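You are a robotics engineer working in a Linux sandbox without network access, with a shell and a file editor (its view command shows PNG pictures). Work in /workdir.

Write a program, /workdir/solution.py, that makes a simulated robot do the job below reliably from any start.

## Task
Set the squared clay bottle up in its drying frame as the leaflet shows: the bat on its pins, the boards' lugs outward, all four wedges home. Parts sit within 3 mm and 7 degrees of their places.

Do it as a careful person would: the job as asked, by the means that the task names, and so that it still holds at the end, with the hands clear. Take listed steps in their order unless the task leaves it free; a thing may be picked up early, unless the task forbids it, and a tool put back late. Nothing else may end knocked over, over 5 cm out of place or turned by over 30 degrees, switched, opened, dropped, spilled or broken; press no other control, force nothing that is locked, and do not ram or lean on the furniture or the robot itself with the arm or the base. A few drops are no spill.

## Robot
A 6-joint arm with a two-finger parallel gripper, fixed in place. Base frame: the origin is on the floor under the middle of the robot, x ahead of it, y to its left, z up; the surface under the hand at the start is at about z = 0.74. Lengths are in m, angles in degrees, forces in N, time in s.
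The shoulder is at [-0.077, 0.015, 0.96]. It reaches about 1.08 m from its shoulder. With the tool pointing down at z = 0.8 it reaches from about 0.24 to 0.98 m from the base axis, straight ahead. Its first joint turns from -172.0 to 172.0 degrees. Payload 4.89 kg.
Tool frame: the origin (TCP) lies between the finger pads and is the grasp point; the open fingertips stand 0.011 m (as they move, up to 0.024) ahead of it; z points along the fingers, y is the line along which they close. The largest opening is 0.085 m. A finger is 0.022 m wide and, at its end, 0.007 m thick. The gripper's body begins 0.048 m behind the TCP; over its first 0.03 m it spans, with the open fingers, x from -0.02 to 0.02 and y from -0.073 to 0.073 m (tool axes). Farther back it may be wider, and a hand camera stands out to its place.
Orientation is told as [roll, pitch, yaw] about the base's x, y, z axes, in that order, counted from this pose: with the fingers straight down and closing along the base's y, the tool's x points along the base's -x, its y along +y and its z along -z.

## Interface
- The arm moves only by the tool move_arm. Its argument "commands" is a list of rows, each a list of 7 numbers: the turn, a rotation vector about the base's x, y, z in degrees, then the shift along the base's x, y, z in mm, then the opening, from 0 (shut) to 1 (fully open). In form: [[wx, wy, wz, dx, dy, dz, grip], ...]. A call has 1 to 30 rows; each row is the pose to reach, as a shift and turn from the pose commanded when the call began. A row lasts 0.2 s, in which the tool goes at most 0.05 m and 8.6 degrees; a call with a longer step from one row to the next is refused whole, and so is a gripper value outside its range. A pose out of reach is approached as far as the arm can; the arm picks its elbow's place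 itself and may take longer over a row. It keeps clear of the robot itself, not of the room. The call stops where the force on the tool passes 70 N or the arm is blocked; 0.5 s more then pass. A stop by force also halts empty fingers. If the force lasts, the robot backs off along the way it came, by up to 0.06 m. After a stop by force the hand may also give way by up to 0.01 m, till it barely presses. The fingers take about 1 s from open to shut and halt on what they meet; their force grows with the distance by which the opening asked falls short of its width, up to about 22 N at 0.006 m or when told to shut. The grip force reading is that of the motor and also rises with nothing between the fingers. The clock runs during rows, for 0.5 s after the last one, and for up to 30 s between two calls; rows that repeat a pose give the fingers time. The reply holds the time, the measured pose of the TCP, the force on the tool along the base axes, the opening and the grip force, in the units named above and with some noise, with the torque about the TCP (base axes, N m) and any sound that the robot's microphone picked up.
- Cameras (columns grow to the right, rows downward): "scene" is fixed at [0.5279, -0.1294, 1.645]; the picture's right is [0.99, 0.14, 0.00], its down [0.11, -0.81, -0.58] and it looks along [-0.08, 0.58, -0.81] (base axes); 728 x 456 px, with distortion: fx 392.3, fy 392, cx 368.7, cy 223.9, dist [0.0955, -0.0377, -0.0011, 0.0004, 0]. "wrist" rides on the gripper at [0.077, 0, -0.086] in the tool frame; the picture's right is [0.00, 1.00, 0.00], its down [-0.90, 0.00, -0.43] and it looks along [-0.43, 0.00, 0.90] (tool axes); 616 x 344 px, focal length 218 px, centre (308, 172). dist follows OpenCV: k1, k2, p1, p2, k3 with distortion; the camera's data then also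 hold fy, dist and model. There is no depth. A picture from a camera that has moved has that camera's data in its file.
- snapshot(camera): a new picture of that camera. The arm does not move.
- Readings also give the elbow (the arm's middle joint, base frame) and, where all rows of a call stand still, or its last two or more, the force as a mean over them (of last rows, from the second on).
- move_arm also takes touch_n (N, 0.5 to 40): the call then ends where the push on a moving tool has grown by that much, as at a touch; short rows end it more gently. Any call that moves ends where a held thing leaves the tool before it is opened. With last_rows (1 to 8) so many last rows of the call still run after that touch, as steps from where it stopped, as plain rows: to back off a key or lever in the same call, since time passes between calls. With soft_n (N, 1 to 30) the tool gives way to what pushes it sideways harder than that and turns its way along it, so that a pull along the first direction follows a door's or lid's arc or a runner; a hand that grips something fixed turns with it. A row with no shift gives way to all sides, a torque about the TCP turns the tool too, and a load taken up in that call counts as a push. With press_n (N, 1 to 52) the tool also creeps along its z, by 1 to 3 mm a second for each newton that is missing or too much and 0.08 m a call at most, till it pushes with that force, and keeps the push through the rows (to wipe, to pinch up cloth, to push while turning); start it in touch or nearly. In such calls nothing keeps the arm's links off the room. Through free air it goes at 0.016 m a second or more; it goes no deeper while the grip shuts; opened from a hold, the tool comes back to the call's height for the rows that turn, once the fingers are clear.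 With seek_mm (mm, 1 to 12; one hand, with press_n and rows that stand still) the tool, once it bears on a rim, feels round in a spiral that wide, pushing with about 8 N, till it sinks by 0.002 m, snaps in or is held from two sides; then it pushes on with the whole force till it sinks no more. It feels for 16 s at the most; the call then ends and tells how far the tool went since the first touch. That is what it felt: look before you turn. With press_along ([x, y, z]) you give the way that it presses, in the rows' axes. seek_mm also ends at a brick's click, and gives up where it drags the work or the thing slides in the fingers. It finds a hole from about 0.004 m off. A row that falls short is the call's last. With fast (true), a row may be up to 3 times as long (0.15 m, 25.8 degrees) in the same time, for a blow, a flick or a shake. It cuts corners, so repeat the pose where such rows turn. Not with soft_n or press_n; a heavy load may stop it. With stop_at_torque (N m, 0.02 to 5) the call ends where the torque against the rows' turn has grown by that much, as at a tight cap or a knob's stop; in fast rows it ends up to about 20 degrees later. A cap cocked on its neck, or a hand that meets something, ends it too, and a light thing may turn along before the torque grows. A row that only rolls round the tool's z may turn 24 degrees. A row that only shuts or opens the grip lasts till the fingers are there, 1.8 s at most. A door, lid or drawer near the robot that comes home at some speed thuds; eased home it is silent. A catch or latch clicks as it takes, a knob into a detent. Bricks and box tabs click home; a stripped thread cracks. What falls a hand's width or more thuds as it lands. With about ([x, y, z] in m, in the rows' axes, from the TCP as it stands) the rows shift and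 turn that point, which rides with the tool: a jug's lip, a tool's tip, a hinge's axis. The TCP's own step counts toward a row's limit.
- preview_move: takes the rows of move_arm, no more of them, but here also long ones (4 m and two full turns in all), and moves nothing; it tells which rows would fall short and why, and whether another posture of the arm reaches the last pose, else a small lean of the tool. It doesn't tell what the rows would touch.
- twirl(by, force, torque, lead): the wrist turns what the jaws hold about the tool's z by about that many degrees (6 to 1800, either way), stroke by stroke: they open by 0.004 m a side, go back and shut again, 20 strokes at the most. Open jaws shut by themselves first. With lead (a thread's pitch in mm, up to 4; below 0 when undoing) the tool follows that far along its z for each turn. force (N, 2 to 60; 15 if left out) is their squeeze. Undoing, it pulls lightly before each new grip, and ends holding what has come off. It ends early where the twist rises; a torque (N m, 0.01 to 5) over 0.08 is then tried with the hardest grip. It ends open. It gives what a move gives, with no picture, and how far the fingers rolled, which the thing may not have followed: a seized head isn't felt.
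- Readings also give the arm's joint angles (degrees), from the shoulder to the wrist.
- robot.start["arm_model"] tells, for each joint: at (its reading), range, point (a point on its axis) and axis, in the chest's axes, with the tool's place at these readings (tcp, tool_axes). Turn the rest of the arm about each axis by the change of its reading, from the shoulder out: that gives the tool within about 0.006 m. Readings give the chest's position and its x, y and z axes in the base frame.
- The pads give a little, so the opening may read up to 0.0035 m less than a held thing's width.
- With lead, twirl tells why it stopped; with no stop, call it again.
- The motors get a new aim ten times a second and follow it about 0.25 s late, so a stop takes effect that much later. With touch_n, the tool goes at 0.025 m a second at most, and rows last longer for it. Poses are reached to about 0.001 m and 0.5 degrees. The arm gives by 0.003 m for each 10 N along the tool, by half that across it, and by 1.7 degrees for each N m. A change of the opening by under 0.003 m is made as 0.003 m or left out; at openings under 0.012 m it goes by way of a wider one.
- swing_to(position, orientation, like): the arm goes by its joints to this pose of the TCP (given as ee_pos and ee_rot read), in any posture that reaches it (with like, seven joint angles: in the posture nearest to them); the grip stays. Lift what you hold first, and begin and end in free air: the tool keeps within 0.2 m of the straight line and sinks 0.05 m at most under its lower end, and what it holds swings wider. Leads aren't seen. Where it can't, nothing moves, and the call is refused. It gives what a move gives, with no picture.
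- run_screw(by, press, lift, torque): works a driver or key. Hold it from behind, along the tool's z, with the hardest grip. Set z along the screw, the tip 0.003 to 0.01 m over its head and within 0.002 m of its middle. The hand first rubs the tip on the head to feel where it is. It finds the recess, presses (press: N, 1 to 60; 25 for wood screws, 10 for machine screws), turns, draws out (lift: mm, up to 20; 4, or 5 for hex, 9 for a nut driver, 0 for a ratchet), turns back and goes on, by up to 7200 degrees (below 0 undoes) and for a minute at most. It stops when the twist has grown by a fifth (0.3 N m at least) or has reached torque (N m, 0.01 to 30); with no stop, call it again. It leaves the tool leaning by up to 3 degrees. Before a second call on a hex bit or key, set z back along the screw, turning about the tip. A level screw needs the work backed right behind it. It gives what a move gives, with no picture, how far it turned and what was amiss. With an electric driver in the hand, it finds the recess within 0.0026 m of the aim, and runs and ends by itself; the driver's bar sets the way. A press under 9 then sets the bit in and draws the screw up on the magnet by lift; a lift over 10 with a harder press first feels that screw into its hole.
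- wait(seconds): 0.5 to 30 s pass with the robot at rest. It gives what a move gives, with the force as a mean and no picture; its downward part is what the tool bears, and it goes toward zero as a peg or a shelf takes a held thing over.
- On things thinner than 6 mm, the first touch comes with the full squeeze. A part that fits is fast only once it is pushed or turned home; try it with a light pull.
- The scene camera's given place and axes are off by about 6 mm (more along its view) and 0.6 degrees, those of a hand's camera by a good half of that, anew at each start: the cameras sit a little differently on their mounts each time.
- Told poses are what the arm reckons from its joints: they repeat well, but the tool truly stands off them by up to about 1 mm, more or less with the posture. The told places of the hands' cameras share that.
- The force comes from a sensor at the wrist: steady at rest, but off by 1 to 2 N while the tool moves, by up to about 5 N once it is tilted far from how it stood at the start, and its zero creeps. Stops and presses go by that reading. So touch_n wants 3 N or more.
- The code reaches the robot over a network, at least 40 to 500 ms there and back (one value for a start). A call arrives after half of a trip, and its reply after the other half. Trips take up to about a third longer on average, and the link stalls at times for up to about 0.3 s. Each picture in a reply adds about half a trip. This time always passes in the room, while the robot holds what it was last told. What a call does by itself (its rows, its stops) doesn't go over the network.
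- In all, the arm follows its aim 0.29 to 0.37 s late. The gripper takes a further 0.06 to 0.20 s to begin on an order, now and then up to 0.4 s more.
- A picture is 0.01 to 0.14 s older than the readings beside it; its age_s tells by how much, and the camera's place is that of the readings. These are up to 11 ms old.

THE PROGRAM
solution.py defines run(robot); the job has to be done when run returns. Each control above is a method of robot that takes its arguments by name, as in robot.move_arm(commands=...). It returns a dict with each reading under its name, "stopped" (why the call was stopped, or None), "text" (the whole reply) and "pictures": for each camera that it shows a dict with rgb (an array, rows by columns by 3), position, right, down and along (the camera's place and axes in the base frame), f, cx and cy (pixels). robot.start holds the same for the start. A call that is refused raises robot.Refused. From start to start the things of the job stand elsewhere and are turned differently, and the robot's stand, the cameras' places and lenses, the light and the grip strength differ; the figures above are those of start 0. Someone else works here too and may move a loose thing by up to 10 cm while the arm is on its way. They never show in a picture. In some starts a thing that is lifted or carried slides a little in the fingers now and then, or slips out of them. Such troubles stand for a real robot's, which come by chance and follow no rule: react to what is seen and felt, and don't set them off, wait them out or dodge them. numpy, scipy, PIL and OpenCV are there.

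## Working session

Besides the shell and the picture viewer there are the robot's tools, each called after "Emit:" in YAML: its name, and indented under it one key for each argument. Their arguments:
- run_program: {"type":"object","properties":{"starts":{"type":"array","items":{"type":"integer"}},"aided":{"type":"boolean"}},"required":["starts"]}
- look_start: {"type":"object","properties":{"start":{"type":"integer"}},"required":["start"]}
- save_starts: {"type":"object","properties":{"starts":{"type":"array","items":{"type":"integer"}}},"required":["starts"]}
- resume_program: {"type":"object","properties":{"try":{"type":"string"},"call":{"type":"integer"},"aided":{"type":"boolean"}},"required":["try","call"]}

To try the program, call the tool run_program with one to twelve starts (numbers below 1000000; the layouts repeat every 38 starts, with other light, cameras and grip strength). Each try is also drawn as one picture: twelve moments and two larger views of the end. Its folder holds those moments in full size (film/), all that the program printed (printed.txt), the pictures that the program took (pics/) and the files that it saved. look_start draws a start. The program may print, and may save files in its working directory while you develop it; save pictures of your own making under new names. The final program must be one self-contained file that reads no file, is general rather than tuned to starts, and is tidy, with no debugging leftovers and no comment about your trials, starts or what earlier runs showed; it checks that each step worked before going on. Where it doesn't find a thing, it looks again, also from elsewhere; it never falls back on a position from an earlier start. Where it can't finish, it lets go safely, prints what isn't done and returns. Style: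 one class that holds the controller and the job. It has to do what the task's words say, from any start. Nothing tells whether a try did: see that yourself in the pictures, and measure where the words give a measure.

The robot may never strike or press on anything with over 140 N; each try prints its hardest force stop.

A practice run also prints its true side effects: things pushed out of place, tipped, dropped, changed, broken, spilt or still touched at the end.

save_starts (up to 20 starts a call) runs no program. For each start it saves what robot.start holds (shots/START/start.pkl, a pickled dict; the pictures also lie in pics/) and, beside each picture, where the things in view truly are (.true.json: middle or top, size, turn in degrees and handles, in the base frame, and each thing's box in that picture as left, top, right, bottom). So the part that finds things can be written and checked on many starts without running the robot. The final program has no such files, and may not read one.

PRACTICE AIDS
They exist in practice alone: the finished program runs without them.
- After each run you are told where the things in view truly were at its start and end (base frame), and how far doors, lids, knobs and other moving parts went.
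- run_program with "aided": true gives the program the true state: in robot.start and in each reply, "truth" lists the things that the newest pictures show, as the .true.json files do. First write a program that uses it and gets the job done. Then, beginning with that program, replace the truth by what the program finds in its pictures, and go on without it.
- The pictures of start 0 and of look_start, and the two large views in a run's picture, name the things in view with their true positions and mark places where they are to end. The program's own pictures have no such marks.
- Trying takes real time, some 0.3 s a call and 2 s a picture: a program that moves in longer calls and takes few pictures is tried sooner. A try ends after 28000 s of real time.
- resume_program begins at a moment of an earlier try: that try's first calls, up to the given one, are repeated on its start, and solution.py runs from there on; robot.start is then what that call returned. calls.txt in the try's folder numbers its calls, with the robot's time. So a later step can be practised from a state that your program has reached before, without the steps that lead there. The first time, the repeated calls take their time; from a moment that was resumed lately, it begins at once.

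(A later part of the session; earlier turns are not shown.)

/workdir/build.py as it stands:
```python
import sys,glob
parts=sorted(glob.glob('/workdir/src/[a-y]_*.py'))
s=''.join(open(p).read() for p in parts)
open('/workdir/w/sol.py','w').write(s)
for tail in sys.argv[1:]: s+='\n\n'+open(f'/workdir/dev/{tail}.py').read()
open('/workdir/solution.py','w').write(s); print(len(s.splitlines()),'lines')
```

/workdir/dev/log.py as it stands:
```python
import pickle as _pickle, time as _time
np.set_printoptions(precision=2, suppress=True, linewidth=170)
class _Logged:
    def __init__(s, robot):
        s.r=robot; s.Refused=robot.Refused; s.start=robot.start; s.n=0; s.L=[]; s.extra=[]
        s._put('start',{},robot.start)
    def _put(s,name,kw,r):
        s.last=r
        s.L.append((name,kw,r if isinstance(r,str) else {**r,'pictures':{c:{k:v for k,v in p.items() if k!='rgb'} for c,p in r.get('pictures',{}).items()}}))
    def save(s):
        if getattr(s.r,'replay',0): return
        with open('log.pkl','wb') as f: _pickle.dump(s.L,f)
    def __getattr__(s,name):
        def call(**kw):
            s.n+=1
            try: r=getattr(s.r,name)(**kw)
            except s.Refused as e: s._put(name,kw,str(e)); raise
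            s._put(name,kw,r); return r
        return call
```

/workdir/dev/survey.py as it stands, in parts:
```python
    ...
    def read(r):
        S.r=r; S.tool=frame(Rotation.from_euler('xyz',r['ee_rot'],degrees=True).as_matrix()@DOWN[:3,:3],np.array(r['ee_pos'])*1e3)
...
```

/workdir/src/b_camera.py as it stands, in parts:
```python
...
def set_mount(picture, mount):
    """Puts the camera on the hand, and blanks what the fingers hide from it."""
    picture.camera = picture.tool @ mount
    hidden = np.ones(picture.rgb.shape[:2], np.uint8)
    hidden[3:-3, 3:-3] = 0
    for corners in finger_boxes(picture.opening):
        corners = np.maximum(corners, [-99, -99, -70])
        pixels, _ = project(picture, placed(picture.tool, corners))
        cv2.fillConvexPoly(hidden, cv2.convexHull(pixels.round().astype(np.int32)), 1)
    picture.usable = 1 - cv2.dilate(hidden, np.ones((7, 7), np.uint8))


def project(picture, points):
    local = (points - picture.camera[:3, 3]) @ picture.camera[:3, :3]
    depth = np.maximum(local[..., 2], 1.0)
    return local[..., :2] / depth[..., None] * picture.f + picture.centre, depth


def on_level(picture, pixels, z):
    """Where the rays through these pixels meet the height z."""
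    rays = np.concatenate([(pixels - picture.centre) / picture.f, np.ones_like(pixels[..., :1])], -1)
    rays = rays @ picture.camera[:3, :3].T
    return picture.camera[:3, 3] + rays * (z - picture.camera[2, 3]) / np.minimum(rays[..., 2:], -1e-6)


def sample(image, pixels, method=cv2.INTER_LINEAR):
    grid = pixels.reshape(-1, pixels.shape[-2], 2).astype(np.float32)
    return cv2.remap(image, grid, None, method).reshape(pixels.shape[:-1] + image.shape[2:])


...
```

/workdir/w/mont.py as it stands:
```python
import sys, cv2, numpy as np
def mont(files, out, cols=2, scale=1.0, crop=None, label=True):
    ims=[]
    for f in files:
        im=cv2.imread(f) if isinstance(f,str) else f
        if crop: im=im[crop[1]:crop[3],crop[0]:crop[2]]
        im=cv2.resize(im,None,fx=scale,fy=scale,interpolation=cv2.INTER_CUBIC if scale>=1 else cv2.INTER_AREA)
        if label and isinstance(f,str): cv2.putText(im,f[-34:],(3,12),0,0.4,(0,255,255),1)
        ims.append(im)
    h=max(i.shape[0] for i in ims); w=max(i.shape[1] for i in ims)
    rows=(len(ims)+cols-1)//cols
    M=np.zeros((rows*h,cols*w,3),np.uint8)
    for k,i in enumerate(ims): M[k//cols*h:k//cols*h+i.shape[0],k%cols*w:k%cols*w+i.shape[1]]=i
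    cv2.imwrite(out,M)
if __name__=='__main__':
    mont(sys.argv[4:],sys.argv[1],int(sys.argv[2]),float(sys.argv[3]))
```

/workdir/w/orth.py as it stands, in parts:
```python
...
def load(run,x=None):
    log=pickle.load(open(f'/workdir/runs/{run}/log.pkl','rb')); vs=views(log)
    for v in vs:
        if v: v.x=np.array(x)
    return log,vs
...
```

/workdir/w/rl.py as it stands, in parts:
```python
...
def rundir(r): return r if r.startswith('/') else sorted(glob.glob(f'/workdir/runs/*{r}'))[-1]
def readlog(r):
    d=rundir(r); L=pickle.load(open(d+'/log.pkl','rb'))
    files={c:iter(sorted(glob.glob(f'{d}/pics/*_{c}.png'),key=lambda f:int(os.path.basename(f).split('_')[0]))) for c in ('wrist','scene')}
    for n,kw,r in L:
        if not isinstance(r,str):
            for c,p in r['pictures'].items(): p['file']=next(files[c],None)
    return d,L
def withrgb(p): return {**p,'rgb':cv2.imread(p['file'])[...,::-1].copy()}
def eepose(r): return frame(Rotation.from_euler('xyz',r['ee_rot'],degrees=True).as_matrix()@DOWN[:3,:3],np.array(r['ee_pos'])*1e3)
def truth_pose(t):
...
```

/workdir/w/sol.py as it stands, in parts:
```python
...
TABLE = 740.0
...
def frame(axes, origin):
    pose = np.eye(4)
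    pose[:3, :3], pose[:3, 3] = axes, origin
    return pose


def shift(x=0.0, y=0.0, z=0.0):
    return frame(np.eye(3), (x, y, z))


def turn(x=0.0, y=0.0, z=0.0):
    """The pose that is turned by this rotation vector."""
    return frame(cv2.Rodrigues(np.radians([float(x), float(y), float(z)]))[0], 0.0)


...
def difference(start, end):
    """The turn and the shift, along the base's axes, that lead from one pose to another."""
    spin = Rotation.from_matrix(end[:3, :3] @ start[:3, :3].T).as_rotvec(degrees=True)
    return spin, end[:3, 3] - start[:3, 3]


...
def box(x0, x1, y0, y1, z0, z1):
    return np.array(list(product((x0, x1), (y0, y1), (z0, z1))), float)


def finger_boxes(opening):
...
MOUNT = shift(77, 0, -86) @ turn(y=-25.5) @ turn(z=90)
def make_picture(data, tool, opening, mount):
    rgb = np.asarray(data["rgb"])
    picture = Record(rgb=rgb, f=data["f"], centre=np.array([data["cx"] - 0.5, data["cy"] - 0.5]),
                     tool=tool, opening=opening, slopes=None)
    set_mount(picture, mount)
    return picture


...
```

```bash
cd /workdir; ls -la runs/009_start0 runs/007_start22 . ; tail -8 solution.py; ls runs/009_start0/pics
```

```text
.:
total 64
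drwxr-xr-x  9 agent agent  4096 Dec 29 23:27 .
drwxr-xr-x 22 root  root   4096 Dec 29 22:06 ..
-rw-r--r--  1 agent agent   300 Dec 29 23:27 build.py
drwxr-xr-x  2 agent agent  4096 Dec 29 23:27 dev
drwxr-xr-x  2 agent agent  4096 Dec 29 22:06 pics
drwxr-xr-x 10 agent agent  4096 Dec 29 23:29 runs
drwxr-xr-x 40 agent agent  4096 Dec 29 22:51 shots
-rw-r--r--  1 agent agent 17772 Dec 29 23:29 solution.py
drwxr-xr-x  2 agent agent  4096 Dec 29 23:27 src
drwxr-xr-x  3 agent agent  4096 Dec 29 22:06 start0
drwxr-xr-x  2 agent agent  4096 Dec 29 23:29 w

runs/007_start22:
total 14444
drwxr-xr-x  4 agent agent     4096 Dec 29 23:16 .
drwxr-xr-x 10 agent agent     4096 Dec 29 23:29 ..
-rw-r--r--  1 agent agent     1441 Jan  1  1970 calls.txt
drwxr-xr-x  2 agent agent     4096 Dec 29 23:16 film
-rw-r--r--  1 agent agent  1776952 Jan  1  1970 film.png
-rw-r--r--  1 agent agent 12977086 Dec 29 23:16 log.pkl
drwxr-xr-x  2 agent agent     4096 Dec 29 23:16 pics
-rw-r--r--  1 agent agent     1567 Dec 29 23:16 printed.txt
-rw-r--r--  1 agent agent     6200 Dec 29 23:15 solution.py

runs/009_start0:
total 1800
drwxr-xr-x  4 agent agent    4096 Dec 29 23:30 .
drwxr-xr-x 10 agent agent    4096 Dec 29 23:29 ..
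-rw-r--r--  1 agent agent     501 Jan  1  1970 calls.txt
drwxr-xr-x  2 agent agent    4096 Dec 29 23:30 film
-rw-r--r--  1 agent agent 1795691 Jan  1  1970 film.png
drwxr-xr-x  2 agent agent    4096 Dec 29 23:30 pics
-rw-r--r--  1 agent agent      65 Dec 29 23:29 printed.txt
-rw-r--r--  1 agent agent   17772 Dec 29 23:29 solution.py
    sc=cv2.filter2D(c,-1,k); rr=np.hypot(g[...,0],g[...,1]); sc[(rr<480)|(rr>900)]=0; w=g.reshape(-1,2)[sc.argmax()]; az=bearing(w); print('wheel',w,az,norm(w),sc.max())
    for da,r,yaw,sl in SURVEY:
        T=viewpoint(polar(r,az+da),430/np.cos(np.radians(sl)),az+da+yaw,sl)
        if go(T): snap()
    for yaw,sl in ((-90,20),(0,35),(90,20)):
        if go(viewpoint(np.r_[w,785],300/np.cos(np.radians(sl)),az+yaw,sl)): snap()
    robot.save()
SURVEY=[(24,700,-90,0),(18,840,0,24),(12,520,0,0),(-2,700,90,0),(-12,840,0,24),(-22,700,-90,0),(-28,500,0,0),(-38,840,0,24),(-44,680,90,0)]
000_scene.json
000_scene.png
000_wrist.json
000_wrist.png
004_wrist.json
004_wrist.png
007_wrist.json
007_wrist.png
009_wrist.json
009_wrist.png
012_wrist.json
012_wrist.png
015_wrist.json
015_wrist.png
018_wrist.json
018_wrist.png
021_wrist.json
021_wrist.png
023_wrist.json
023_wrist.png
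026_wrist.json
026_wrist.png
029_wrist.json
029_wrist.png
032_wrist.json
032_wrist.png
034_wrist.json
034_wrist.png
037_wrist.json
037_wrist.png
```

```bash
cd /workdir; sed -i "s/if getattr(s.r,'replay',0): return/if type(s.r).__name__=='Replay': return/" dev/log.py; python build.py log survey; rm -rf runs/008_* runs/009_*
```

```text
374 lines
```

Emit:
run_program:
  starts: [0]
  aided: true

```text
start 0: the program ran to its end; ended at 64 s after 27 calls; force stops 0; side effects: none; picture: runs/010_start0/film.png
truly, at the start (base frame, m): slotted bat middle [0.38, 0.681, 0.783], turned -13.0 degrees; squared clay bottle middle [0.481, 0.274, 0.815], turned 23.0 degrees; wooden collar middle [0.77, 0.573, 0.748], turned -178.0 degrees; drying board middle [0.688, 0.175, 0.757], turned -147.0 degrees; drying board middle [0.649, 0.11, 0.746], turned -68.0 degrees; drying board middle [0.54, 0.353, 0.746], turned -25.0 degrees; drying board middle [0.683, 0.4, 0.746], turned 72.0 degrees; red wedge middle [0.158, 0.774, 0.777], turned -51.0 degrees; red wedge middle [0.195, 0.804, 0.777], turned -51.0 degrees; red wedge middle [0.232, 0.835, 0.777], turned -51.0 degrees; red wedge middle [0.269, 0.865, 0.777], turned -51.0 degrees; wedge rack middle [0.218, 0.824, 0.762], turned -51.0 degrees
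truly, at the end (base frame, m): slotted bat middle [0.38, 0.681, 0.783], turned -13.0 degrees; squared clay bottle middle [0.481, 0.274, 0.815], turned 23.0 degrees; wooden collar middle [0.77, 0.573, 0.748], turned -178.0 degrees; drying board middle [0.688, 0.175, 0.757], turned -147.0 degrees; drying board middle [0.649, 0.11, 0.746], turned -68.0 degrees; drying board middle [0.54, 0.353, 0.746], turned -25.0 degrees; drying board middle [0.683, 0.4, 0.746], turned 72.0 degrees; red wedge middle [0.158, 0.774, 0.777], turned -51.0 degrees; red wedge middle [0.195, 0.804, 0.777], turned -51.0 degrees; red wedge middle [0.232, 0.835, 0.777], turned -51.0 degrees; red wedge middle [0.269, 0.865, 0.777], turned -51.0 degrees; board rack middle [0.795, 0.293, 0.753], turned -45.0 degrees
wheel [520. 512.] 44.55585556688807 729.7561236467975 0.57305026
```

```bash
cd /workdir; python - <<'E'
import sys; sys.path.insert(0,'/workdir/w')
from rl import *
d,L=readlog('_start0'); ims=[]
for i,(n,kw,r) in enumerate(L):
    if n=='snapshot':
        p=make_picture(withrgb(r['pictures']['wrist']),T,85.,MOUNT); im=p.rgb[...,::-1].copy()
        cs,_=cv2.findContours(p.usable,cv2.RETR_LIST,cv2.CHAIN_APPROX_NONE); cv2.drawContours(im,cs,-1,(0,255,0),1); ims.append(im)
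        tr=r['truth']; pp=r['pictures']
    else: T=eepose(r)
mont(ims[1:],'/workdir/w/m3.png',3,0.85); print(tr[:2]); print(pp)
E
```

```text
[{'name': 'slotted bat', 'centre': [0.38, 0.681, 0.783], 'size': [0.2, 0.2, 0.027], 'yaw': -13.0, 'tilt': 0, 'foot_top_z': [0.77, 0.797]}, {'name': 'squared clay bottle', 'centre': [0.481, 0.274, 0.815], 'size': [0.056, 0.056, 0.15], 'yaw': 23.0, 'tilt': 0, 'foot_top_z': [0.74, 0.89]}]
{'wrist': {'position': array([0.6 , 0.43, 1.09]), 'right': array([-0.71, -0.7 , -0.  ]), 'down': array([-0.59,  0.6 ,  0.55]), 'along': array([-0.38,  0.39, -0.84]), 'f': 218.3, 'cx': 308.0, 'cy': 172.0, 'age_s': 0.043, 'file': '/workdir/runs/010_start0/pics/037_wrist.png'}}
```

View /workdir/w/m3.png

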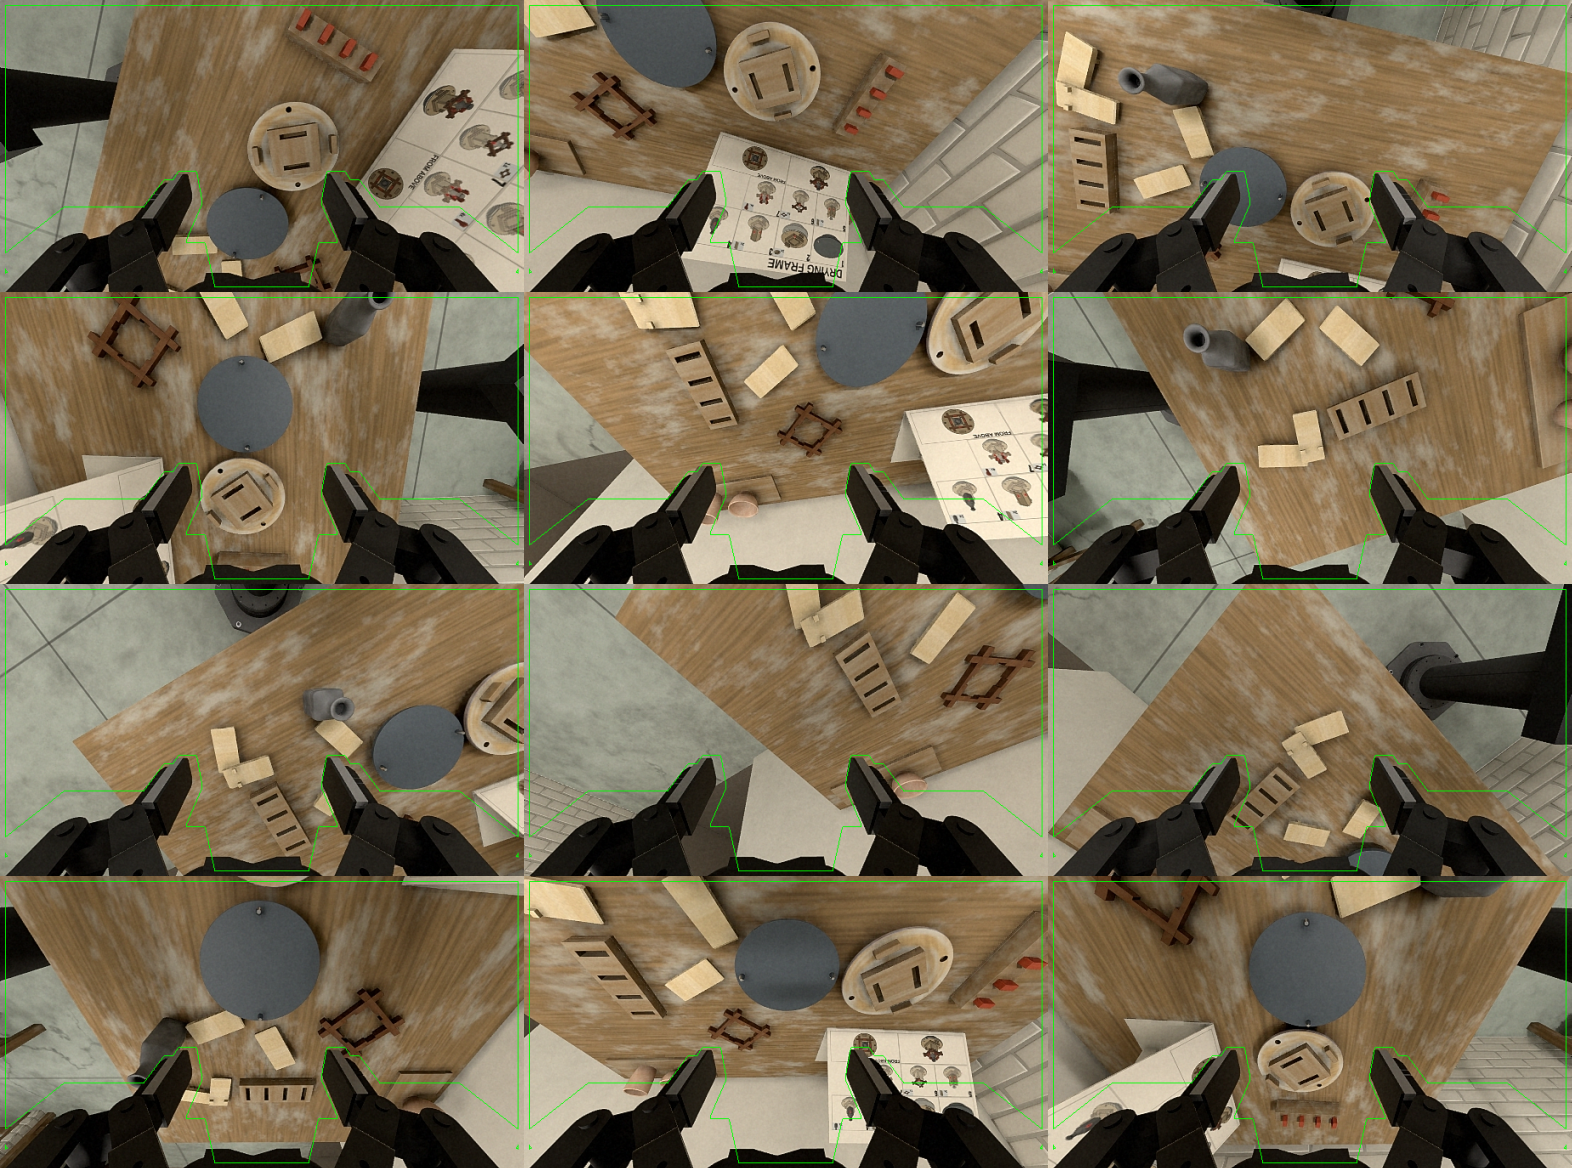

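```bash
cd /workdir; sed -i 's/^SURVEY=.*/SURVEY=[(28,720,-90,0),(20,840,0,24),(16,560,0,0),(-2,700,90,0),(-12,840,0,24),(-22,700,-90,0),(-28,500,0,0),(-36,820,0,24),(-44,680,90,0)]/' dev/survey.py; python build.py log survey
```

```text
374 lines
```

Emit:
run_program:
  starts: [2,4,5,9,10,11,12,14,15,18,19,20]
  aided: true

```text
start 2: the program ran to its end; ended at 52 s after 27 calls; force stops 0; side effects: none; picture: runs/011_start2/film.png
truly, at the start (base frame, m): slotted bat middle [0.444, 0.658, 0.783], turned -10.0 degrees; squared clay bottle middle [0.622, 0.57, 0.815], turned 137.0 degrees; wooden collar middle [0.779, 0.446, 0.748], turned -65.0 degrees; drying board middle [0.575, 0.21, 0.746], turned 143.0 degrees; drying board middle [0.953, 0.213, 0.746], turned -63.0 degrees; drying board middle [0.579, 0.092, 0.746], turned -69.0 degrees; drying board middle [0.734, 0.196, 0.77], turned 45.0 degrees; red wedge middle [0.211, 0.757, 0.777], turned -65.0 degrees; red wedge middle [0.254, 0.778, 0.777], turned -65.0 degrees; red wedge middle [0.297, 0.798, 0.777], turned -65.0 degrees; red wedge middle [0.341, 0.819, 0.777], turned -65.0 degrees; board rack middle [0.795, 0.223, 0.753], turned -45.0 degrees
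truly, at the end (base frame, m): slotted bat middle [0.444, 0.658, 0.783], turned -10.0 degrees; squared clay bottle middle [0.622, 0.57, 0.815], turned 137.0 degrees; wooden collar middle [0.779, 0.446, 0.748], turned -65.0 degrees; drying board middle [0.575, 0.21, 0.746], turned 143.0 degrees; drying board middle [0.953, 0.213, 0.746], turned -63.0 degrees; drying board middle [0.579, 0.092, 0.746], turned -69.0 degrees; drying board middle [0.734, 0.196, 0.77], turned 45.0 degrees; red wedge middle [0.211, 0.757, 0.777], turned -65.0 degrees; red wedge middle [0.254, 0.778, 0.777], turned -65.0 degrees; red wedge middle [0.297, 0.798, 0.777], turned -65.0 degrees; red wedge middle [0.341, 0.819, 0.777], turned -65.0 degrees; board rack middle [0.795, 0.223, 0.753], turned -45.0 degrees
wheel [516. 448.] 40.965072483869044 683.3447153523615 0.5703985

start 4: the program ran to its end; ended at 56 s after 27 calls; force stops 0; side effects: none; picture: runs/011_start4/film.png
truly, at the start (base frame, m): slotted bat middle [0.357, 0.65, 0.783], turned -6.0 degrees; squared clay bottle middle [0.868, 0.339, 0.815], turned 9.0 degrees; wooden collar middle [0.721, 0.485, 0.748], turned -45.0 degrees; drying board middle [0.58, 0.07, 0.746], turned 80.0 degrees; drying board middle [0.854, 0.215, 0.798], turned -89.0 degrees; drying board middle [0.727, 0.061, 0.746], turned -62.0 degrees; drying board middle [0.536, 0.349, 0.746], turned 107.0 degrees; red wedge middle [0.13, 0.753, 0.777], turned -61.0 degrees; red wedge middle [0.172, 0.777, 0.777], turned -61.0 degrees; red wedge middle [0.214, 0.8, 0.777], turned -61.0 degrees; red wedge middle [0.255, 0.824, 0.777], turned -61.0 degrees; board rack middle [0.725, 0.223, 0.753], turned -45.0 degrees
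truly, at the end (base frame, m): slotted bat middle [0.357, 0.65, 0.783], turned -6.0 degrees; squared clay bottle middle [0.868, 0.339, 0.815], turned 9.0 degrees; wooden collar middle [0.721, 0.485, 0.748], turned -45.0 degrees; drying board middle [0.58, 0.07, 0.746], turned 80.0 degrees; drying board middle [0.854, 0.215, 0.798], turned -89.0 degrees; drying board middle [0.727, 0.061, 0.746], turned -62.0 degrees; drying board middle [0.536, 0.349, 0.746], turned 107.0 degrees; red wedge middle [0.13, 0.753, 0.777], turned -61.0 degrees; red wedge middle [0.172, 0.777, 0.777], turned -61.0 degrees; red wedge middle [0.214, 0.8, 0.777], turned -61.0 degrees; red wedge middle [0.255, 0.824, 0.777], turned -61.0 degrees; board rack middle [0.725, 0.223, 0.753], turned -45.0 degrees
wheel [444. 444.] 45.0 627.9108216936542 0.60820204

start 5: the program ran to its end; ended at 48 s after 27 calls; force stops 0; side effects: none; picture: runs/011_start5/film.png
truly, at the start (base frame, m): slotted bat middle [0.321, 0.763, 0.783], turned -41.0 degrees; squared clay bottle middle [0.424, 0.643, 0.815], turned -34.0 degrees; wooden collar middle [0.61, 0.561, 0.748], turned -64.0 degrees; drying board middle [0.543, 0.438, 0.746], turned 82.0 degrees; drying board middle [0.408, 0.248, 0.746], turned 94.0 degrees; drying board middle [0.455, 0.387, 0.746], turned -138.0 degrees; drying board middle [0.527, 0.293, 0.746], turned -14.0 degrees; red wedge middle [0.058, 0.832, 0.777], turned -73.0 degrees; red wedge middle [0.104, 0.846, 0.777], turned -73.0 degrees; red wedge middle [0.15, 0.86, 0.777], turned -73.0 degrees; red wedge middle [0.196, 0.874, 0.777], turned -73.0 degrees; wedge rack middle [0.133, 0.855, 0.762], turned -73.0 degrees
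truly, at the end (base frame, m): slotted bat middle [0.321, 0.763, 0.783], turned -41.0 degrees; squared clay bottle middle [0.424, 0.643, 0.815], turned -34.0 degrees; wooden collar middle [0.61, 0.561, 0.748], turned -64.0 degrees; drying board middle [0.543, 0.438, 0.746], turned 82.0 degrees; drying board middle [0.408, 0.248, 0.746], turned 94.0 degrees; drying board middle [0.455, 0.387, 0.746], turned -138.0 degrees; drying board middle [0.527, 0.293, 0.746], turned -14.0 degrees; red wedge middle [0.058, 0.832, 0.777], turned -73.0 degrees; red wedge middle [0.104, 0.846, 0.777], turned -73.0 degrees; red wedge middle [0.15, 0.86, 0.777], turned -73.0 degrees; red wedge middle [0.196, 0.874, 0.777], turned -73.0 degrees; board rack middle [0.654, 0.293, 0.753], turned -45.0 degrees
wheel [376. 516.] 53.91984378366228 638.4606487482216 0.52259314

start 9: the program ran to its end; ended at 47 s after 27 calls; force stops 0; side effects: none; picture: runs/011_start9/film.png
truly, at the start (base frame, m): slotted bat middle [0.593, 0.169, 0.783], turned -82.0 degrees; squared clay bottle middle [0.757, -0.007, 0.815], turned -154.0 degrees; wooden collar middle [0.782, -0.235, 0.748], turned -41.0 degrees; drying board middle [0.801, -0.426, 0.746], turned -153.0 degrees; drying board middle [0.599, -0.53, 0.746], turned -27.0 degrees; drying board middle [0.468, -0.31, 0.746], turned 125.0 degrees; drying board middle [0.622, -0.207, 0.746], turned 170.0 degrees; red wedge middle [0.579, 0.426, 0.777], turned -127.0 degrees; red wedge middle [0.617, 0.397, 0.777], turned -127.0 degrees; red wedge middle [0.655, 0.368, 0.777], turned -127.0 degrees; red wedge middle [0.693, 0.339, 0.777], turned -127.0 degrees
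truly, at the end (base frame, m): slotted bat middle [0.593, 0.169, 0.783], turned -82.0 degrees; squared clay bottle middle [0.757, -0.007, 0.815], turned -154.0 degrees; wooden collar middle [0.782, -0.235, 0.748], turned -41.0 degrees; drying board middle [0.801, -0.426, 0.746], turned -153.0 degrees; drying board middle [0.599, -0.53, 0.746], turned -27.0 degrees; drying board middle [0.468, -0.31, 0.746], turned 125.0 degrees; drying board middle [0.622, -0.207, 0.746], turned 170.0 degrees; red wedge middle [0.579, 0.426, 0.777], turned -127.0 degrees; red wedge middle [0.617, 0.397, 0.777], turned -127.0 degrees; red wedge middle [0.655, 0.368, 0.777], turned -127.0 degrees; red wedge middle [0.693, 0.339, 0.777], turned -127.0 degrees; board rack middle [0.62, -0.405, 0.753], turned -90.0 degrees
wheel [576. -52.] -5.1585517806060395 578.3424591018716 0.57041985

start 10: the program ran to its end; ended at 48 s after 27 calls; force stops 0; side effects: none; picture: runs/011_start10/film.png
truly, at the start (base frame, m): slotted bat middle [0.684, 0.211, 0.783], turned -74.0 degrees; squared clay bottle middle [0.751, -0.007, 0.815], turned 168.0 degrees; wooden collar middle [0.798, -0.168, 0.748], turned 157.0 degrees; drying board middle [0.395, -0.337, 0.798], turned 32.0 degrees; drying board middle [0.468, -0.253, 0.746], turned 18.0 degrees; drying board middle [0.467, -0.17, 0.756], turned 176.0 degrees; drying board middle [0.606, -0.279, 0.746], turned -79.0 degrees; red wedge middle [0.491, 0.385, 0.777], turned -69.0 degrees; red wedge middle [0.535, 0.402, 0.777], turned -69.0 degrees; red wedge middle [0.58, 0.419, 0.777], turned -69.0 degrees; red wedge middle [0.625, 0.435, 0.777], turned -69.0 degrees; wedge rack middle [0.564, 0.412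, 0.762], turned -69.0 degrees; leaflet middle [0.943, 0.224, 0.873], turned -90.0 degrees
truly, at the end (base frame, m): slotted bat middle [0.684, 0.211, 0.783], turned -74.0 degrees; squared clay bottle middle [0.751, -0.007, 0.815], turned 168.0 degrees; wooden collar middle [0.798, -0.168, 0.748], turned 157.0 degrees; drying board middle [0.395, -0.337, 0.798], turned 32.0 degrees; drying board middle [0.468, -0.253, 0.746], turned 18.0 degrees; drying board middle [0.467, -0.17, 0.756], turned 176.0 degrees; drying board middle [0.606, -0.279, 0.746], turned -79.0 degrees; red wedge middle [0.491, 0.385, 0.777], turned -69.0 degrees; red wedge middle [0.535, 0.402, 0.777], turned -69.0 degrees; red wedge middle [0.58, 0.419, 0.777], turned -69.0 degrees; red wedge middle [0.625, 0.435, 0.777], turned -69.0 degrees; board rack middle [0.62, -0.355, 0.753], turned -90.0 degrees
wheel [580.   4.] 0.3951370425074883 580.0137929394438 0.5823201

start 11: the program ran to its end; ended at 47 s after 27 calls; force stops 0; side effects: none; picture: runs/011_start11/film.png
truly, at the start (base frame, m): slotted bat middle [0.508, 0.674, 0.783], turned -32.0 degrees; squared clay bottle middle [0.753, 0.325, 0.815], turned 150.0 degrees; wooden collar middle [0.9, 0.461, 0.748], turned -57.0 degrees; drying board middle [0.486, 0.28, 0.746], turned 156.0 degrees; drying board middle [0.997, 0.3, 0.749], turned -175.0 degrees; drying board middle [0.942, 0.112, 0.746], turned 38.0 degrees; drying board middle [0.747, 0.533, 0.746], turned -68.0 degrees; red wedge middle [0.296, 0.726, 0.777], turned -45.0 degrees; red wedge middle [0.33, 0.76, 0.777], turned -45.0 degrees; red wedge middle [0.364, 0.793, 0.777], turned -45.0 degrees; red wedge middle [0.398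, 0.827, 0.777], turned -45.0 degrees
truly, at the end (base frame, m): slotted bat middle [0.508, 0.674, 0.783], turned -32.0 degrees; squared clay bottle middle [0.753, 0.325, 0.815], turned 150.0 degrees; wooden collar middle [0.9, 0.461, 0.748], turned -57.0 degrees; drying board middle [0.486, 0.28, 0.746], turned 156.0 degrees; drying board middle [0.997, 0.3, 0.749], turned -175.0 degrees; drying board middle [0.942, 0.112, 0.746], turned 38.0 degrees; drying board middle [0.747, 0.533, 0.746], turned -68.0 degrees; red wedge middle [0.296, 0.726, 0.777], turned -45.0 degrees; red wedge middle [0.33, 0.76, 0.777], turned -45.0 degrees; red wedge middle [0.364, 0.793, 0.777], turned -45.0 degrees; red wedge middle [0.398, 0.827, 0.777], turned -45.0 degrees; board rack middle [0.866, 0.223, 0.753], turned -45.0 degrees; leaflet middle [0.739, 0.809, 0.873], turned -45.0 degrees
wheel [588. 448.] 37.30394827798343 739.2212118168688 0.591548

start 12: the program ran to its end; ended at 55 s after 27 calls; force stops 0; side effects: none; picture: runs/011_start12/film.png
truly, at the start (base frame, m): slotted bat middle [0.294, 0.738, 0.783], turned -2.0 degrees; squared clay bottle middle [0.338, 0.342, 0.815], turned 48.0 degrees; wooden collar middle [0.654, 0.552, 0.748], turned -52.0 degrees; drying board middle [0.523, 0.105, 0.746], turned 113.0 degrees; drying board middle [0.381, 0.166, 0.746], turned -30.0 degrees; drying board middle [0.454, 0.386, 0.746], turned -87.0 degrees; drying board middle [0.606, 0.343, 0.766], turned -155.0 degrees; red wedge middle [0.008, 0.792, 0.777], turned -62.0 degrees; red wedge middle [0.05, 0.815, 0.777], turned -62.0 degrees; red wedge middle [0.092, 0.838, 0.777], turned -62.0 degrees; red wedge middle [0.134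, 0.861, 0.777], turned -62.0 degrees
truly, at the end (base frame, m): slotted bat middle [0.294, 0.738, 0.783], turned -2.0 degrees; squared clay bottle middle [0.338, 0.342, 0.815], turned 48.0 degrees; wooden collar middle [0.654, 0.552, 0.748], turned -52.0 degrees; drying board middle [0.523, 0.105, 0.746], turned 113.0 degrees; drying board middle [0.381, 0.166, 0.746], turned -30.0 degrees; drying board middle [0.454, 0.386, 0.746], turned -87.0 degrees; drying board middle [0.606, 0.343, 0.766], turned -155.0 degrees; red wedge middle [0.008, 0.792, 0.777], turned -62.0 degrees; red wedge middle [0.05, 0.815, 0.777], turned -62.0 degrees; red wedge middle [0.092, 0.838, 0.777], turned -62.0 degrees; red wedge middle [0.134, 0.861, 0.777], turned -62.0 degrees; board rack middle [0.654, 0.293, 0.753], turned -45.0 degrees
wheel [364. 520.] 55.00797980144134 634.7408920181525 0.3176661

start 14: the program ran to its end; ended at 50 s after 27 calls; force stops 0; side effects: none; picture: runs/011_start14/film.png
truly, at the start (base frame, m): slotted bat middle [0.278, 0.56, 0.783], turned -21.0 degrees; squared clay bottle middle [0.496, 0.317, 0.815], turned 63.0 degrees; wooden collar middle [0.69, 0.4, 0.748], turned -52.0 degrees; drying board middle [0.815, 0.544, 0.746], turned 122.0 degrees; drying board middle [0.788, 0.108, 0.746], turned -50.0 degrees; drying board middle [0.514, 0.597, 0.746], turned 49.0 degrees; drying board middle [0.569, 0.194, 0.746], turned 5.0 degrees; red wedge middle [0.176, 0.711, 0.777], turned -12.0 degrees; red wedge middle [0.186, 0.757, 0.777], turned -12.0 degrees; red wedge middle [0.196, 0.804, 0.777], turned -12.0 degrees; red wedge middle [0.206, 0.851, 0.777], turned -12.0 degrees; board rack middle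 [0.725, 0.223, 0.753], turned -45.0 degrees
truly, at the end (base frame, m): slotted bat middle [0.278, 0.56, 0.783], turned -21.0 degrees; squared clay bottle middle [0.496, 0.317, 0.815], turned 63.0 degrees; wooden collar middle [0.69, 0.4, 0.748], turned -52.0 degrees; drying board middle [0.815, 0.544, 0.746], turned 122.0 degrees; drying board middle [0.788, 0.108, 0.746], turned -50.0 degrees; drying board middle [0.514, 0.597, 0.746], turned 49.0 degrees; drying board middle [0.569, 0.194, 0.746], turned 5.0 degrees; red wedge middle [0.176, 0.711, 0.777], turned -12.0 degrees; red wedge middle [0.186, 0.757, 0.777], turned -12.0 degrees; red wedge middle [0.196, 0.804, 0.777], turned -12.0 degrees; red wedge middle [0.206, 0.851, 0.777], turned -12.0 degrees; leaflet middle [0.626, 0.757, 0.873], turned -48.0 degrees; board rack middle [0.725, 0.223, 0.753], turned -45.0 degrees
wheel [444. 448.] 45.25693002450352 630.7455905513727 0.54350966

start 15: the program ran to its end; ended at 50 s after 27 calls; force stops 0; side effects: none; picture: runs/011_start15/film.png
truly, at the start (base frame, m): slotted bat middle [0.262, 0.703, 0.783], turned -21.0 degrees; squared clay bottle middle [0.371, 0.421, 0.815], turned 37.0 degrees; wooden collar middle [0.689, 0.531, 0.748], turned -52.0 degrees; drying board middle [0.506, 0.462, 0.746], turned 87.0 degrees; drying board middle [0.76, 0.45, 0.749], turned -102.0 degrees; drying board middle [0.43, 0.27, 0.746], turned 12.0 degrees; drying board middle [0.697, 0.132, 0.746], turned -6.0 degrees; red wedge middle [0.101, 0.82, 0.777], turned -32.0 degrees; red wedge middle [0.127, 0.86, 0.777], turned -32.0 degrees; red wedge middle [0.152, 0.901, 0.777], turned -32.0 degrees; red wedge middle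 [0.178, 0.941, 0.777], turned -32.0 degrees; board rack middle [0.689, 0.329, 0.753], turned -45.0 degrees
truly, at the end (base frame, m): slotted bat middle [0.262, 0.703, 0.783], turned -21.0 degrees; squared clay bottle middle [0.371, 0.421, 0.815], turned 37.0 degrees; wooden collar middle [0.689, 0.531, 0.748], turned -52.0 degrees; drying board middle [0.506, 0.462, 0.746], turned 87.0 degrees; drying board middle [0.76, 0.45, 0.749], turned -102.0 degrees; drying board middle [0.43, 0.27, 0.746], turned 12.0 degrees; drying board middle [0.697, 0.132, 0.746], turned -6.0 degrees; red wedge middle [0.101, 0.82, 0.777], turned -32.0 degrees; red wedge middle [0.127, 0.86, 0.777], turned -32.0 degrees; red wedge middle [0.152, 0.901, 0.777], turned -32.0 degrees; red wedge middle [0.178, 0.941, 0.777], turned -32.0 degrees; board rack middle [0.689, 0.329, 0.753], turned -45.0 degrees; leaflet middle [0.509, 0.907, 0.873], turned -56.0 degrees
wheel [412. 544.] 52.8614254043611 682.4075028895858 0.57211536

start 18: the program ran to its end; ended at 49 s after 28 calls; force stops 0; side effects: none; picture: runs/011_start18/film.png
truly, at the start (base frame, m): slotted bat middle [0.347, 0.845, 0.783], turned -44.0 degrees; squared clay bottle middle [0.427, 0.285, 0.815], turned -82.0 degrees; wooden collar middle [0.672, 0.564, 0.748], turned -22.0 degrees; drying board middle [0.583, 0.389, 0.746], turned 38.0 degrees; drying board middle [0.829, 0.332, 0.798], turned -49.0 degrees; drying board middle [0.367, 0.419, 0.746], turned 123.0 degrees; drying board middle [0.708, 0.163, 0.746], turned 104.0 degrees; red wedge middle [0.026, 0.772, 0.777], turned -58.0 degrees; red wedge middle [0.067, 0.797, 0.777], turned -58.0 degrees; red wedge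 middle [0.107, 0.822, 0.777], turned -58.0 degrees; red wedge middle [0.148, 0.848, 0.777], turned -58.0 degrees
truly, at the end (base frame, m): slotted bat middle [0.347, 0.845, 0.783], turned -44.0 degrees; squared clay bottle middle [0.427, 0.285, 0.815], turned -82.0 degrees; wooden collar middle [0.672, 0.564, 0.748], turned -22.0 degrees; drying board middle [0.583, 0.389, 0.746], turned 38.0 degrees; drying board middle [0.829, 0.332, 0.798], turned -49.0 degrees; drying board middle [0.367, 0.419, 0.746], turned 123.0 degrees; drying board middle [0.708, 0.163, 0.746], turned 104.0 degrees; red wedge middle [0.026, 0.772, 0.777], turned -58.0 degrees; red wedge middle [0.067, 0.797, 0.777], turned -58.0 degrees; red wedge middle [0.107, 0.822, 0.777], turned -58.0 degrees; red wedge middle [0.148, 0.848, 0.777], turned -58.0 degrees; board rack middle [0.725, 0.364, 0.753], turned -45.0 degrees
wheel [448. 572.] 51.93135679831583 726.5590134324947 0.504953

start 19: the program ran to its end; ended at 57 s after 27 calls; force stops 0; side effects: none; picture: runs/011_start19/film.png
truly, at the start (base frame, m): slotted bat middle [0.426, 0.643, 0.783], turned -52.0 degrees; squared clay bottle middle [0.361, 0.47, 0.815], turned 92.0 degrees; wooden collar middle [0.712, 0.483, 0.748], turned -5.0 degrees; drying board middle [0.503, 0.297, 0.798], turned 81.0 degrees; drying board middle [0.753, 0.306, 0.746], turned 134.0 degrees; drying board middle [0.664, 0.391, 0.754], turned -60.0 degrees; drying board middle [0.44, 0.181, 0.746], turned -14.0 degrees; red wedge middle [0.157, 0.637, 0.777], turned -18.0 degrees; red wedge middle [0.172, 0.683, 0.777], turned -18.0 degrees; red wedge middle [0.187, 0.728, 0.777], turned -18.0 degrees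; red wedge middle [0.202, 0.774, 0.777], turned -18.0 degrees
truly, at the end (base frame, m): slotted bat middle [0.426, 0.643, 0.783], turned -52.0 degrees; squared clay bottle middle [0.361, 0.47, 0.815], turned 92.0 degrees; wooden collar middle [0.712, 0.483, 0.748], turned -5.0 degrees; drying board middle [0.503, 0.297, 0.798], turned 81.0 degrees; drying board middle [0.753, 0.306, 0.746], turned 134.0 degrees; drying board middle [0.664, 0.391, 0.754], turned -60.0 degrees; drying board middle [0.44, 0.181, 0.746], turned -14.0 degrees; red wedge middle [0.157, 0.637, 0.777], turned -18.0 degrees; red wedge middle [0.172, 0.683, 0.777], turned -18.0 degrees; red wedge middle [0.187, 0.728, 0.777], turned -18.0 degrees; red wedge middle [0.202, 0.774, 0.777], turned -18.0 degrees; board rack middle [0.795, 0.223, 0.753], turned -45.0 degrees
wheel [516. 440.] 40.454664691251175 678.126831794761 0.5948549

start 20: the program ran to its end; ended at 52 s after 27 calls; force stops 0; side effects: none; picture: runs/011_start20/film.png
truly, at the start (base frame, m): slotted bat middle [0.231, 0.576, 0.783], turned -43.0 degrees; squared clay bottle middle [0.383, 0.272, 0.815], turned 46.0 degrees; wooden collar middle [0.662, 0.532, 0.748], turned 176.0 degrees; drying board middle [0.668, 0.042, 0.749], turned -157.0 degrees; drying board middle [0.502, 0.137, 0.746], turned 142.0 degrees; drying board middle [0.813, 0.22, 0.746], turned 115.0 degrees; drying board middle [0.413, 0.124, 0.749], turned 166.0 degrees; red wedge middle [0.086, 0.65, 0.777], turned -36.0 degrees; red wedge middle [0.114, 0.689, 0.777], turned -36.0 degrees; red wedge middle [0.142, 0.728, 0.777], turned -36.0 degrees; red wedge middle [0.17, 0.767, 0.777], turned -36.0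 degrees; wedge rack middle [0.132, 0.714, 0.762], turned -36.0 degrees
truly, at the end (base frame, m): slotted bat middle [0.231, 0.576, 0.783], turned -43.0 degrees; squared clay bottle middle [0.383, 0.272, 0.815], turned 46.0 degrees; wooden collar middle [0.662, 0.532, 0.748], turned 176.0 degrees; drying board middle [0.668, 0.042, 0.749], turned -157.0 degrees; drying board middle [0.502, 0.137, 0.746], turned 142.0 degrees; drying board middle [0.813, 0.22, 0.746], turned 115.0 degrees; drying board middle [0.413, 0.124, 0.749], turned 166.0 degrees; red wedge middle [0.086, 0.65, 0.777], turned -36.0 degrees; red wedge middle [0.114, 0.689, 0.777], turned -36.0 degrees; red wedge middle [0.142, 0.728, 0.777], turned -36.0 degrees; red wedge middle [0.17, 0.767, 0.777], turned -36.0 degrees; board rack middle [0.689, 0.258, 0.753], turned -45.0 degrees
wheel [408. 484.] 49.869941716281105 633.0244860982867 0.48176622
```

```bash
cd /workdir; python - <<'E'
s=open('src/b_camera.py').read()
s=s.replace('''    for corners in finger_boxes(picture.opening):
        corners = np.maximum(corners, [-99, -99, -70])
''','''    for corners in finger_boxes(picture.opening) + [box(-20, 20, -40, 40, -60, -48)]:
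        corners = np.clip(corners, [-14, -99, -65], [14, 99, 99])
''')
s+='''

def level_grid(centre, reach, step):
    """Points of a level square; its rows go along y."""
    steps = np.arange(-reach, reach + step / 2, step)
    x, y = np.meshgrid(centre[0] + steps, centre[1] + steps)
    return np.dstack([x, y, np.full(x.shape, centre[2])]).astype(np.float32)


def from_above(picture, image, grid, slant=60.0):
    """An image of this picture, redrawn on a level grid, and where it is valid."""
    pixels, _ = project(picture, grid)
    rays = grid - picture.camera[:3, 3]
    steep = np.hypot(rays[..., 0], rays[..., 1]) < -rays[..., 2] * np.tan(np.radians(slant))
    return sample(image, pixels), steep & (sample(picture.usable, pixels, cv2.INTER_NEAREST) > 0)


def blur(image, sigma):
    return cv2.GaussianBlur(image, (0, 0), sigma)


def grain_matches(pictures, table, step=1.6):
    """Spots of the table's grain, as pixels in two pictures each."""
    middle = np.mean([picture.camera[:3, 3] for picture in pictures], 0)
    grid = level_grid([middle[0], middle[1], table], 680, step)
    layers = []
    for picture in pictures:
        grey, valid = from_above(picture, np.log(picture.rgb[..., 1:].mean(2, dtype=np.float32) + 8), grid, 52)
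        grain = blur(grey, 1.0) - blur(grey, 4.0)
        strong = cv2.dilate((np.abs(grain) > 0.2).astype(np.uint8), np.ones((9, 9), np.uint8)) > 0
        grain /= np.sqrt(blur(grain ** 2, 6.0) + 1e-4)
        valid = cv2.erode((valid & ~strong).astype(np.uint8), np.ones((19, 19), np.uint8))
        layers.append((np.clip(128 + 45 * grain, 0, 255).astype(np.uint8), valid))
    matches = []
    for i, (grain, valid) in enumerate(layers):
        spots = cv2.goodFeaturesToTrack(grain, 250, 0.05, 10, mask=valid, blockSize=13)
        for j in range(i + 1, len(layers) if spots is not None else 0):
            here = spots[layers[j][1][spots[:, 0, 1].astype(int), spots[:, 0, 0].astype(int)] > 0]
            if len(here) < 8:
                continue
            there, found, error = cv2.calcOpticalFlowPyrLK(grain, layers[j][0], here, None, winSize=(21, 21), maxLevel=1)
            good = (found[:, 0] > 0) & (error[:, 0] < 22)
            ends = [grid[0, 0] + np.pad(step * cells[good, 0], ((0, 0), (0, 1))) for cells in (here, there)]
            matches.append((pictures[i], project(pictures[i], ends[0])[0], pictures[j], project(pictures[j], ends[1])[0]))
    return matches


def calibrate(pictures):
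    """How the camera truly sits on the hand, and the table's height: both make the table's grain overlap."""
    def mount_for(state):
        return shift(*state[3:6]) @ MOUNT @ turn(*state[:3])

    def misfit(state):
        mount = mount_for(state)
        for picture in pictures:
            picture.camera = picture.tool @ mount
        gaps = [(on_level(one, here, TABLE + state[6]) - on_level(other, there, TABLE + state[6]))[:, :2].ravel()
                for one, here, other, there in matches]
        return np.concatenate(gaps + [state * [0.2, 0.2, 0.2, 0.02, 0.02, 0.02, 0.2]])

    state = np.zeros(7)
    for scale in (1.5, 0.5, 0.4):
        matches = grain_matches(pictures, TABLE + state[6])
        state = least_squares(misfit, state, loss="cauchy", f_scale=scale).x
        for picture in pictures:
            set_mount(picture, mount_for(state))
    return mount_for(state), TABLE + state[6]


def told_camera(data):
    axes = Rotation.from_matrix(np.stack([data["right"], data["down"], data["along"]], 1)).as_matrix()
    return frame(axes, 1000 * np.asarray(data["position"]))


def tool_from_camera(camera, offset):
    """The camera's told pose is finer than the tool's, but it is off by a fixed turn and shift."""
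    return frame(turn(*offset[:3])[:3, :3] @ camera[:3, :3], camera[:3, 3] + offset[3:]) @ inv(MOUNT)
'''
open('src/b_camera.py','w').write(s)
E
python build.py log survey
cat >> w/rl.py <<'E'
def survey_pics(r,n=13):
    d,L=readlog(r); P=[]; truth={}
    for i,(nm,kw,rep) in enumerate(L):
        if isinstance(rep,str): continue
        if len(P)>=n: break
        for t in rep.get('truth') or []: truth[(t['name'],tuple(t['centre']))]=t
        if nm=='snapshot':
            data=withrgb(rep['pictures']['wrist']); p=make_picture(data,T,85.,MOUNT); p.told=told_camera(data); P.append(p)
        elif 'ee_pos' in rep: T=eepose(rep)
    offs=np.array([np.concatenate(difference(p.told,p.tool@MOUNT)) for p in P]); off=offs.mean(0)
    for p in P: p.tool=tool_from_camera(p.told,off); set_mount(p,MOUNT)
    return P,[truth_pose(t) for t in truth.values()],offs
def cached(r):
    d=rundir(r); P,tr,offs=survey_pics(r); f=d+'/cal.pkl'
    if not os.path.exists(f): pickle.dump(calibrate(P[1:]),open(f,'wb'))
    m,tz=pickle.load(open(f,'rb'))
    for p in P: set_mount(p,m)
    return P,tr,tz
SETS=lambda:[os.path.dirname(f) for f in sorted(glob.glob('/workdir/runs/01[0-9]_*/log.pkl'),key=lambda f:int(f.split('start')[1].split('/')[0]))]
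E
python - <<'E'
import sys; sys.path.insert(0,'/workdir/w')
from rl import *
for d in SETS():
    P,tr,offs=survey_pics(d); t=time.time(); m,tz=calibrate(P[1:]); t=time.time()-t
    M=grain_matches(P[1:],tz); g=np.concatenate([(on_level(a,u,tz)-on_level(b,v,tz))[:,:2] for a,u,b,v in M])
    m2,tz2=calibrate(P[1:10]); 
    print(d[-8:],np.concatenate(difference(MOUNT,m)),round(tz-740,2),len(g),np.median(abs(g)).round(2),round(t,1),'| 9:',np.concatenate(difference(m,m2))[3:],round(tz2-740,1),offs.std(0))
    pickle.dump((m,tz),open(d+'/cal.pkl','wb'))
E
```

```text
451 lines
0_start0 [-0.2  -0.24  0.13 -2.82  2.69  0.62] 0.37 2549 0.28 2.4 | 9: [-0.02 -0.01  0.06] 0.2 [0.03 0.03 0.04 0.24 0.28 0.22]
1_start2 [ 0.36 -0.03  0.01  0.02  2.38  1.23] -0.3 3536 0.19 2.5 | 9: [ 0.04  0.09 -0.11] -0.2 [0.06 0.04 0.04 0.22 0.29 0.15]
1_start4 [-0.17  0.05 -0.05 -1.65  0.01  1.51] -0.13 3859 0.18 2.3 | 9: [0.01 0.03 0.07] -0.2 [0.04 0.03 0.03 0.17 0.31 0.16]
1_start5 [ 0.06 -0.24  0.02  1.08  2.2   3.25] -0.46 2668 0.38 2.5 | 9: [-0.05 -0.03  0.18] -0.7 [0.03 0.03 0.01 0.16 0.23 0.14]
1_start9 [ 0.07 -0.26 -0.18 -1.34 -0.04  5.09] -0.78 3191 0.23 2.4 | 9: [-0.15  0.07  0.07] -0.9 [0.03 0.03 0.03 0.21 0.27 0.15]
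_start10 [ 0.17 -0.04  0.08  3.96 -1.1   0.42] 0.92 2623 0.4 2.5 | 9: [ 0.25 -0.07 -0.41] 1.5 [0.02 0.04 0.04 0.15 0.15 0.12]
_start11 [ 0.16 -0.19  0.08  5.6   1.14  0.56] -0.66 3224 0.27 2.6 | 9: [-0.08  0.01  0.09] -0.8 [0.02 0.03 0.03 0.17 0.25 0.2 ]
_start12 [ 0.13 -0.08  0.14  1.89  0.04 -4.61] 0.58 3376 0.35 2.4 | 9: [-0.1  -0.12  0.35] 0.1 [0.03 0.04 0.04 0.19 0.25 0.17]
_start14 [-0.19 -0.05  0.14  0.91 -1.6   2.62] -0.84 3071 0.24 2.6 | 9: [-0.08 -0.06  0.12] -1.0 [0.03 0.03 0.04 0.24 0.24 0.16]
_start15 [-0.21 -0.12  0.03  0.61  1.   -4.03] -0.65 2407 0.35 2.4 | 9: [-0.18 -0.01  0.12] -0.9 [0.04 0.03 0.04 0.22 0.23 0.1 ]
_start18 [-0.33 -0.3   0.16  3.92  2.51 -6.6 ] 0.85 3409 0.38 2.5 | 9: [ 0.08  0.02 -0.15] 1.0 [0.03 0.03 0.04 0.19 0.16 0.17]
_start19 [ 0.02 -0.27 -0.3  -0.47  1.68  4.02] -0.59 2808 0.38 2.4 | 9: [-0.03 -0.06  0.01] -0.6 [0.04 0.03 0.05 0.23 0.26 0.18]
_start20 [-0.11  0.19  0.21 -0.93  1.7  -4.26] -0.13 3215 0.35 2.5 | 9: [-0.17 -0.    0.42] -0.7 [0.03 0.02 0.03 0.12 0.23 0.18]
```

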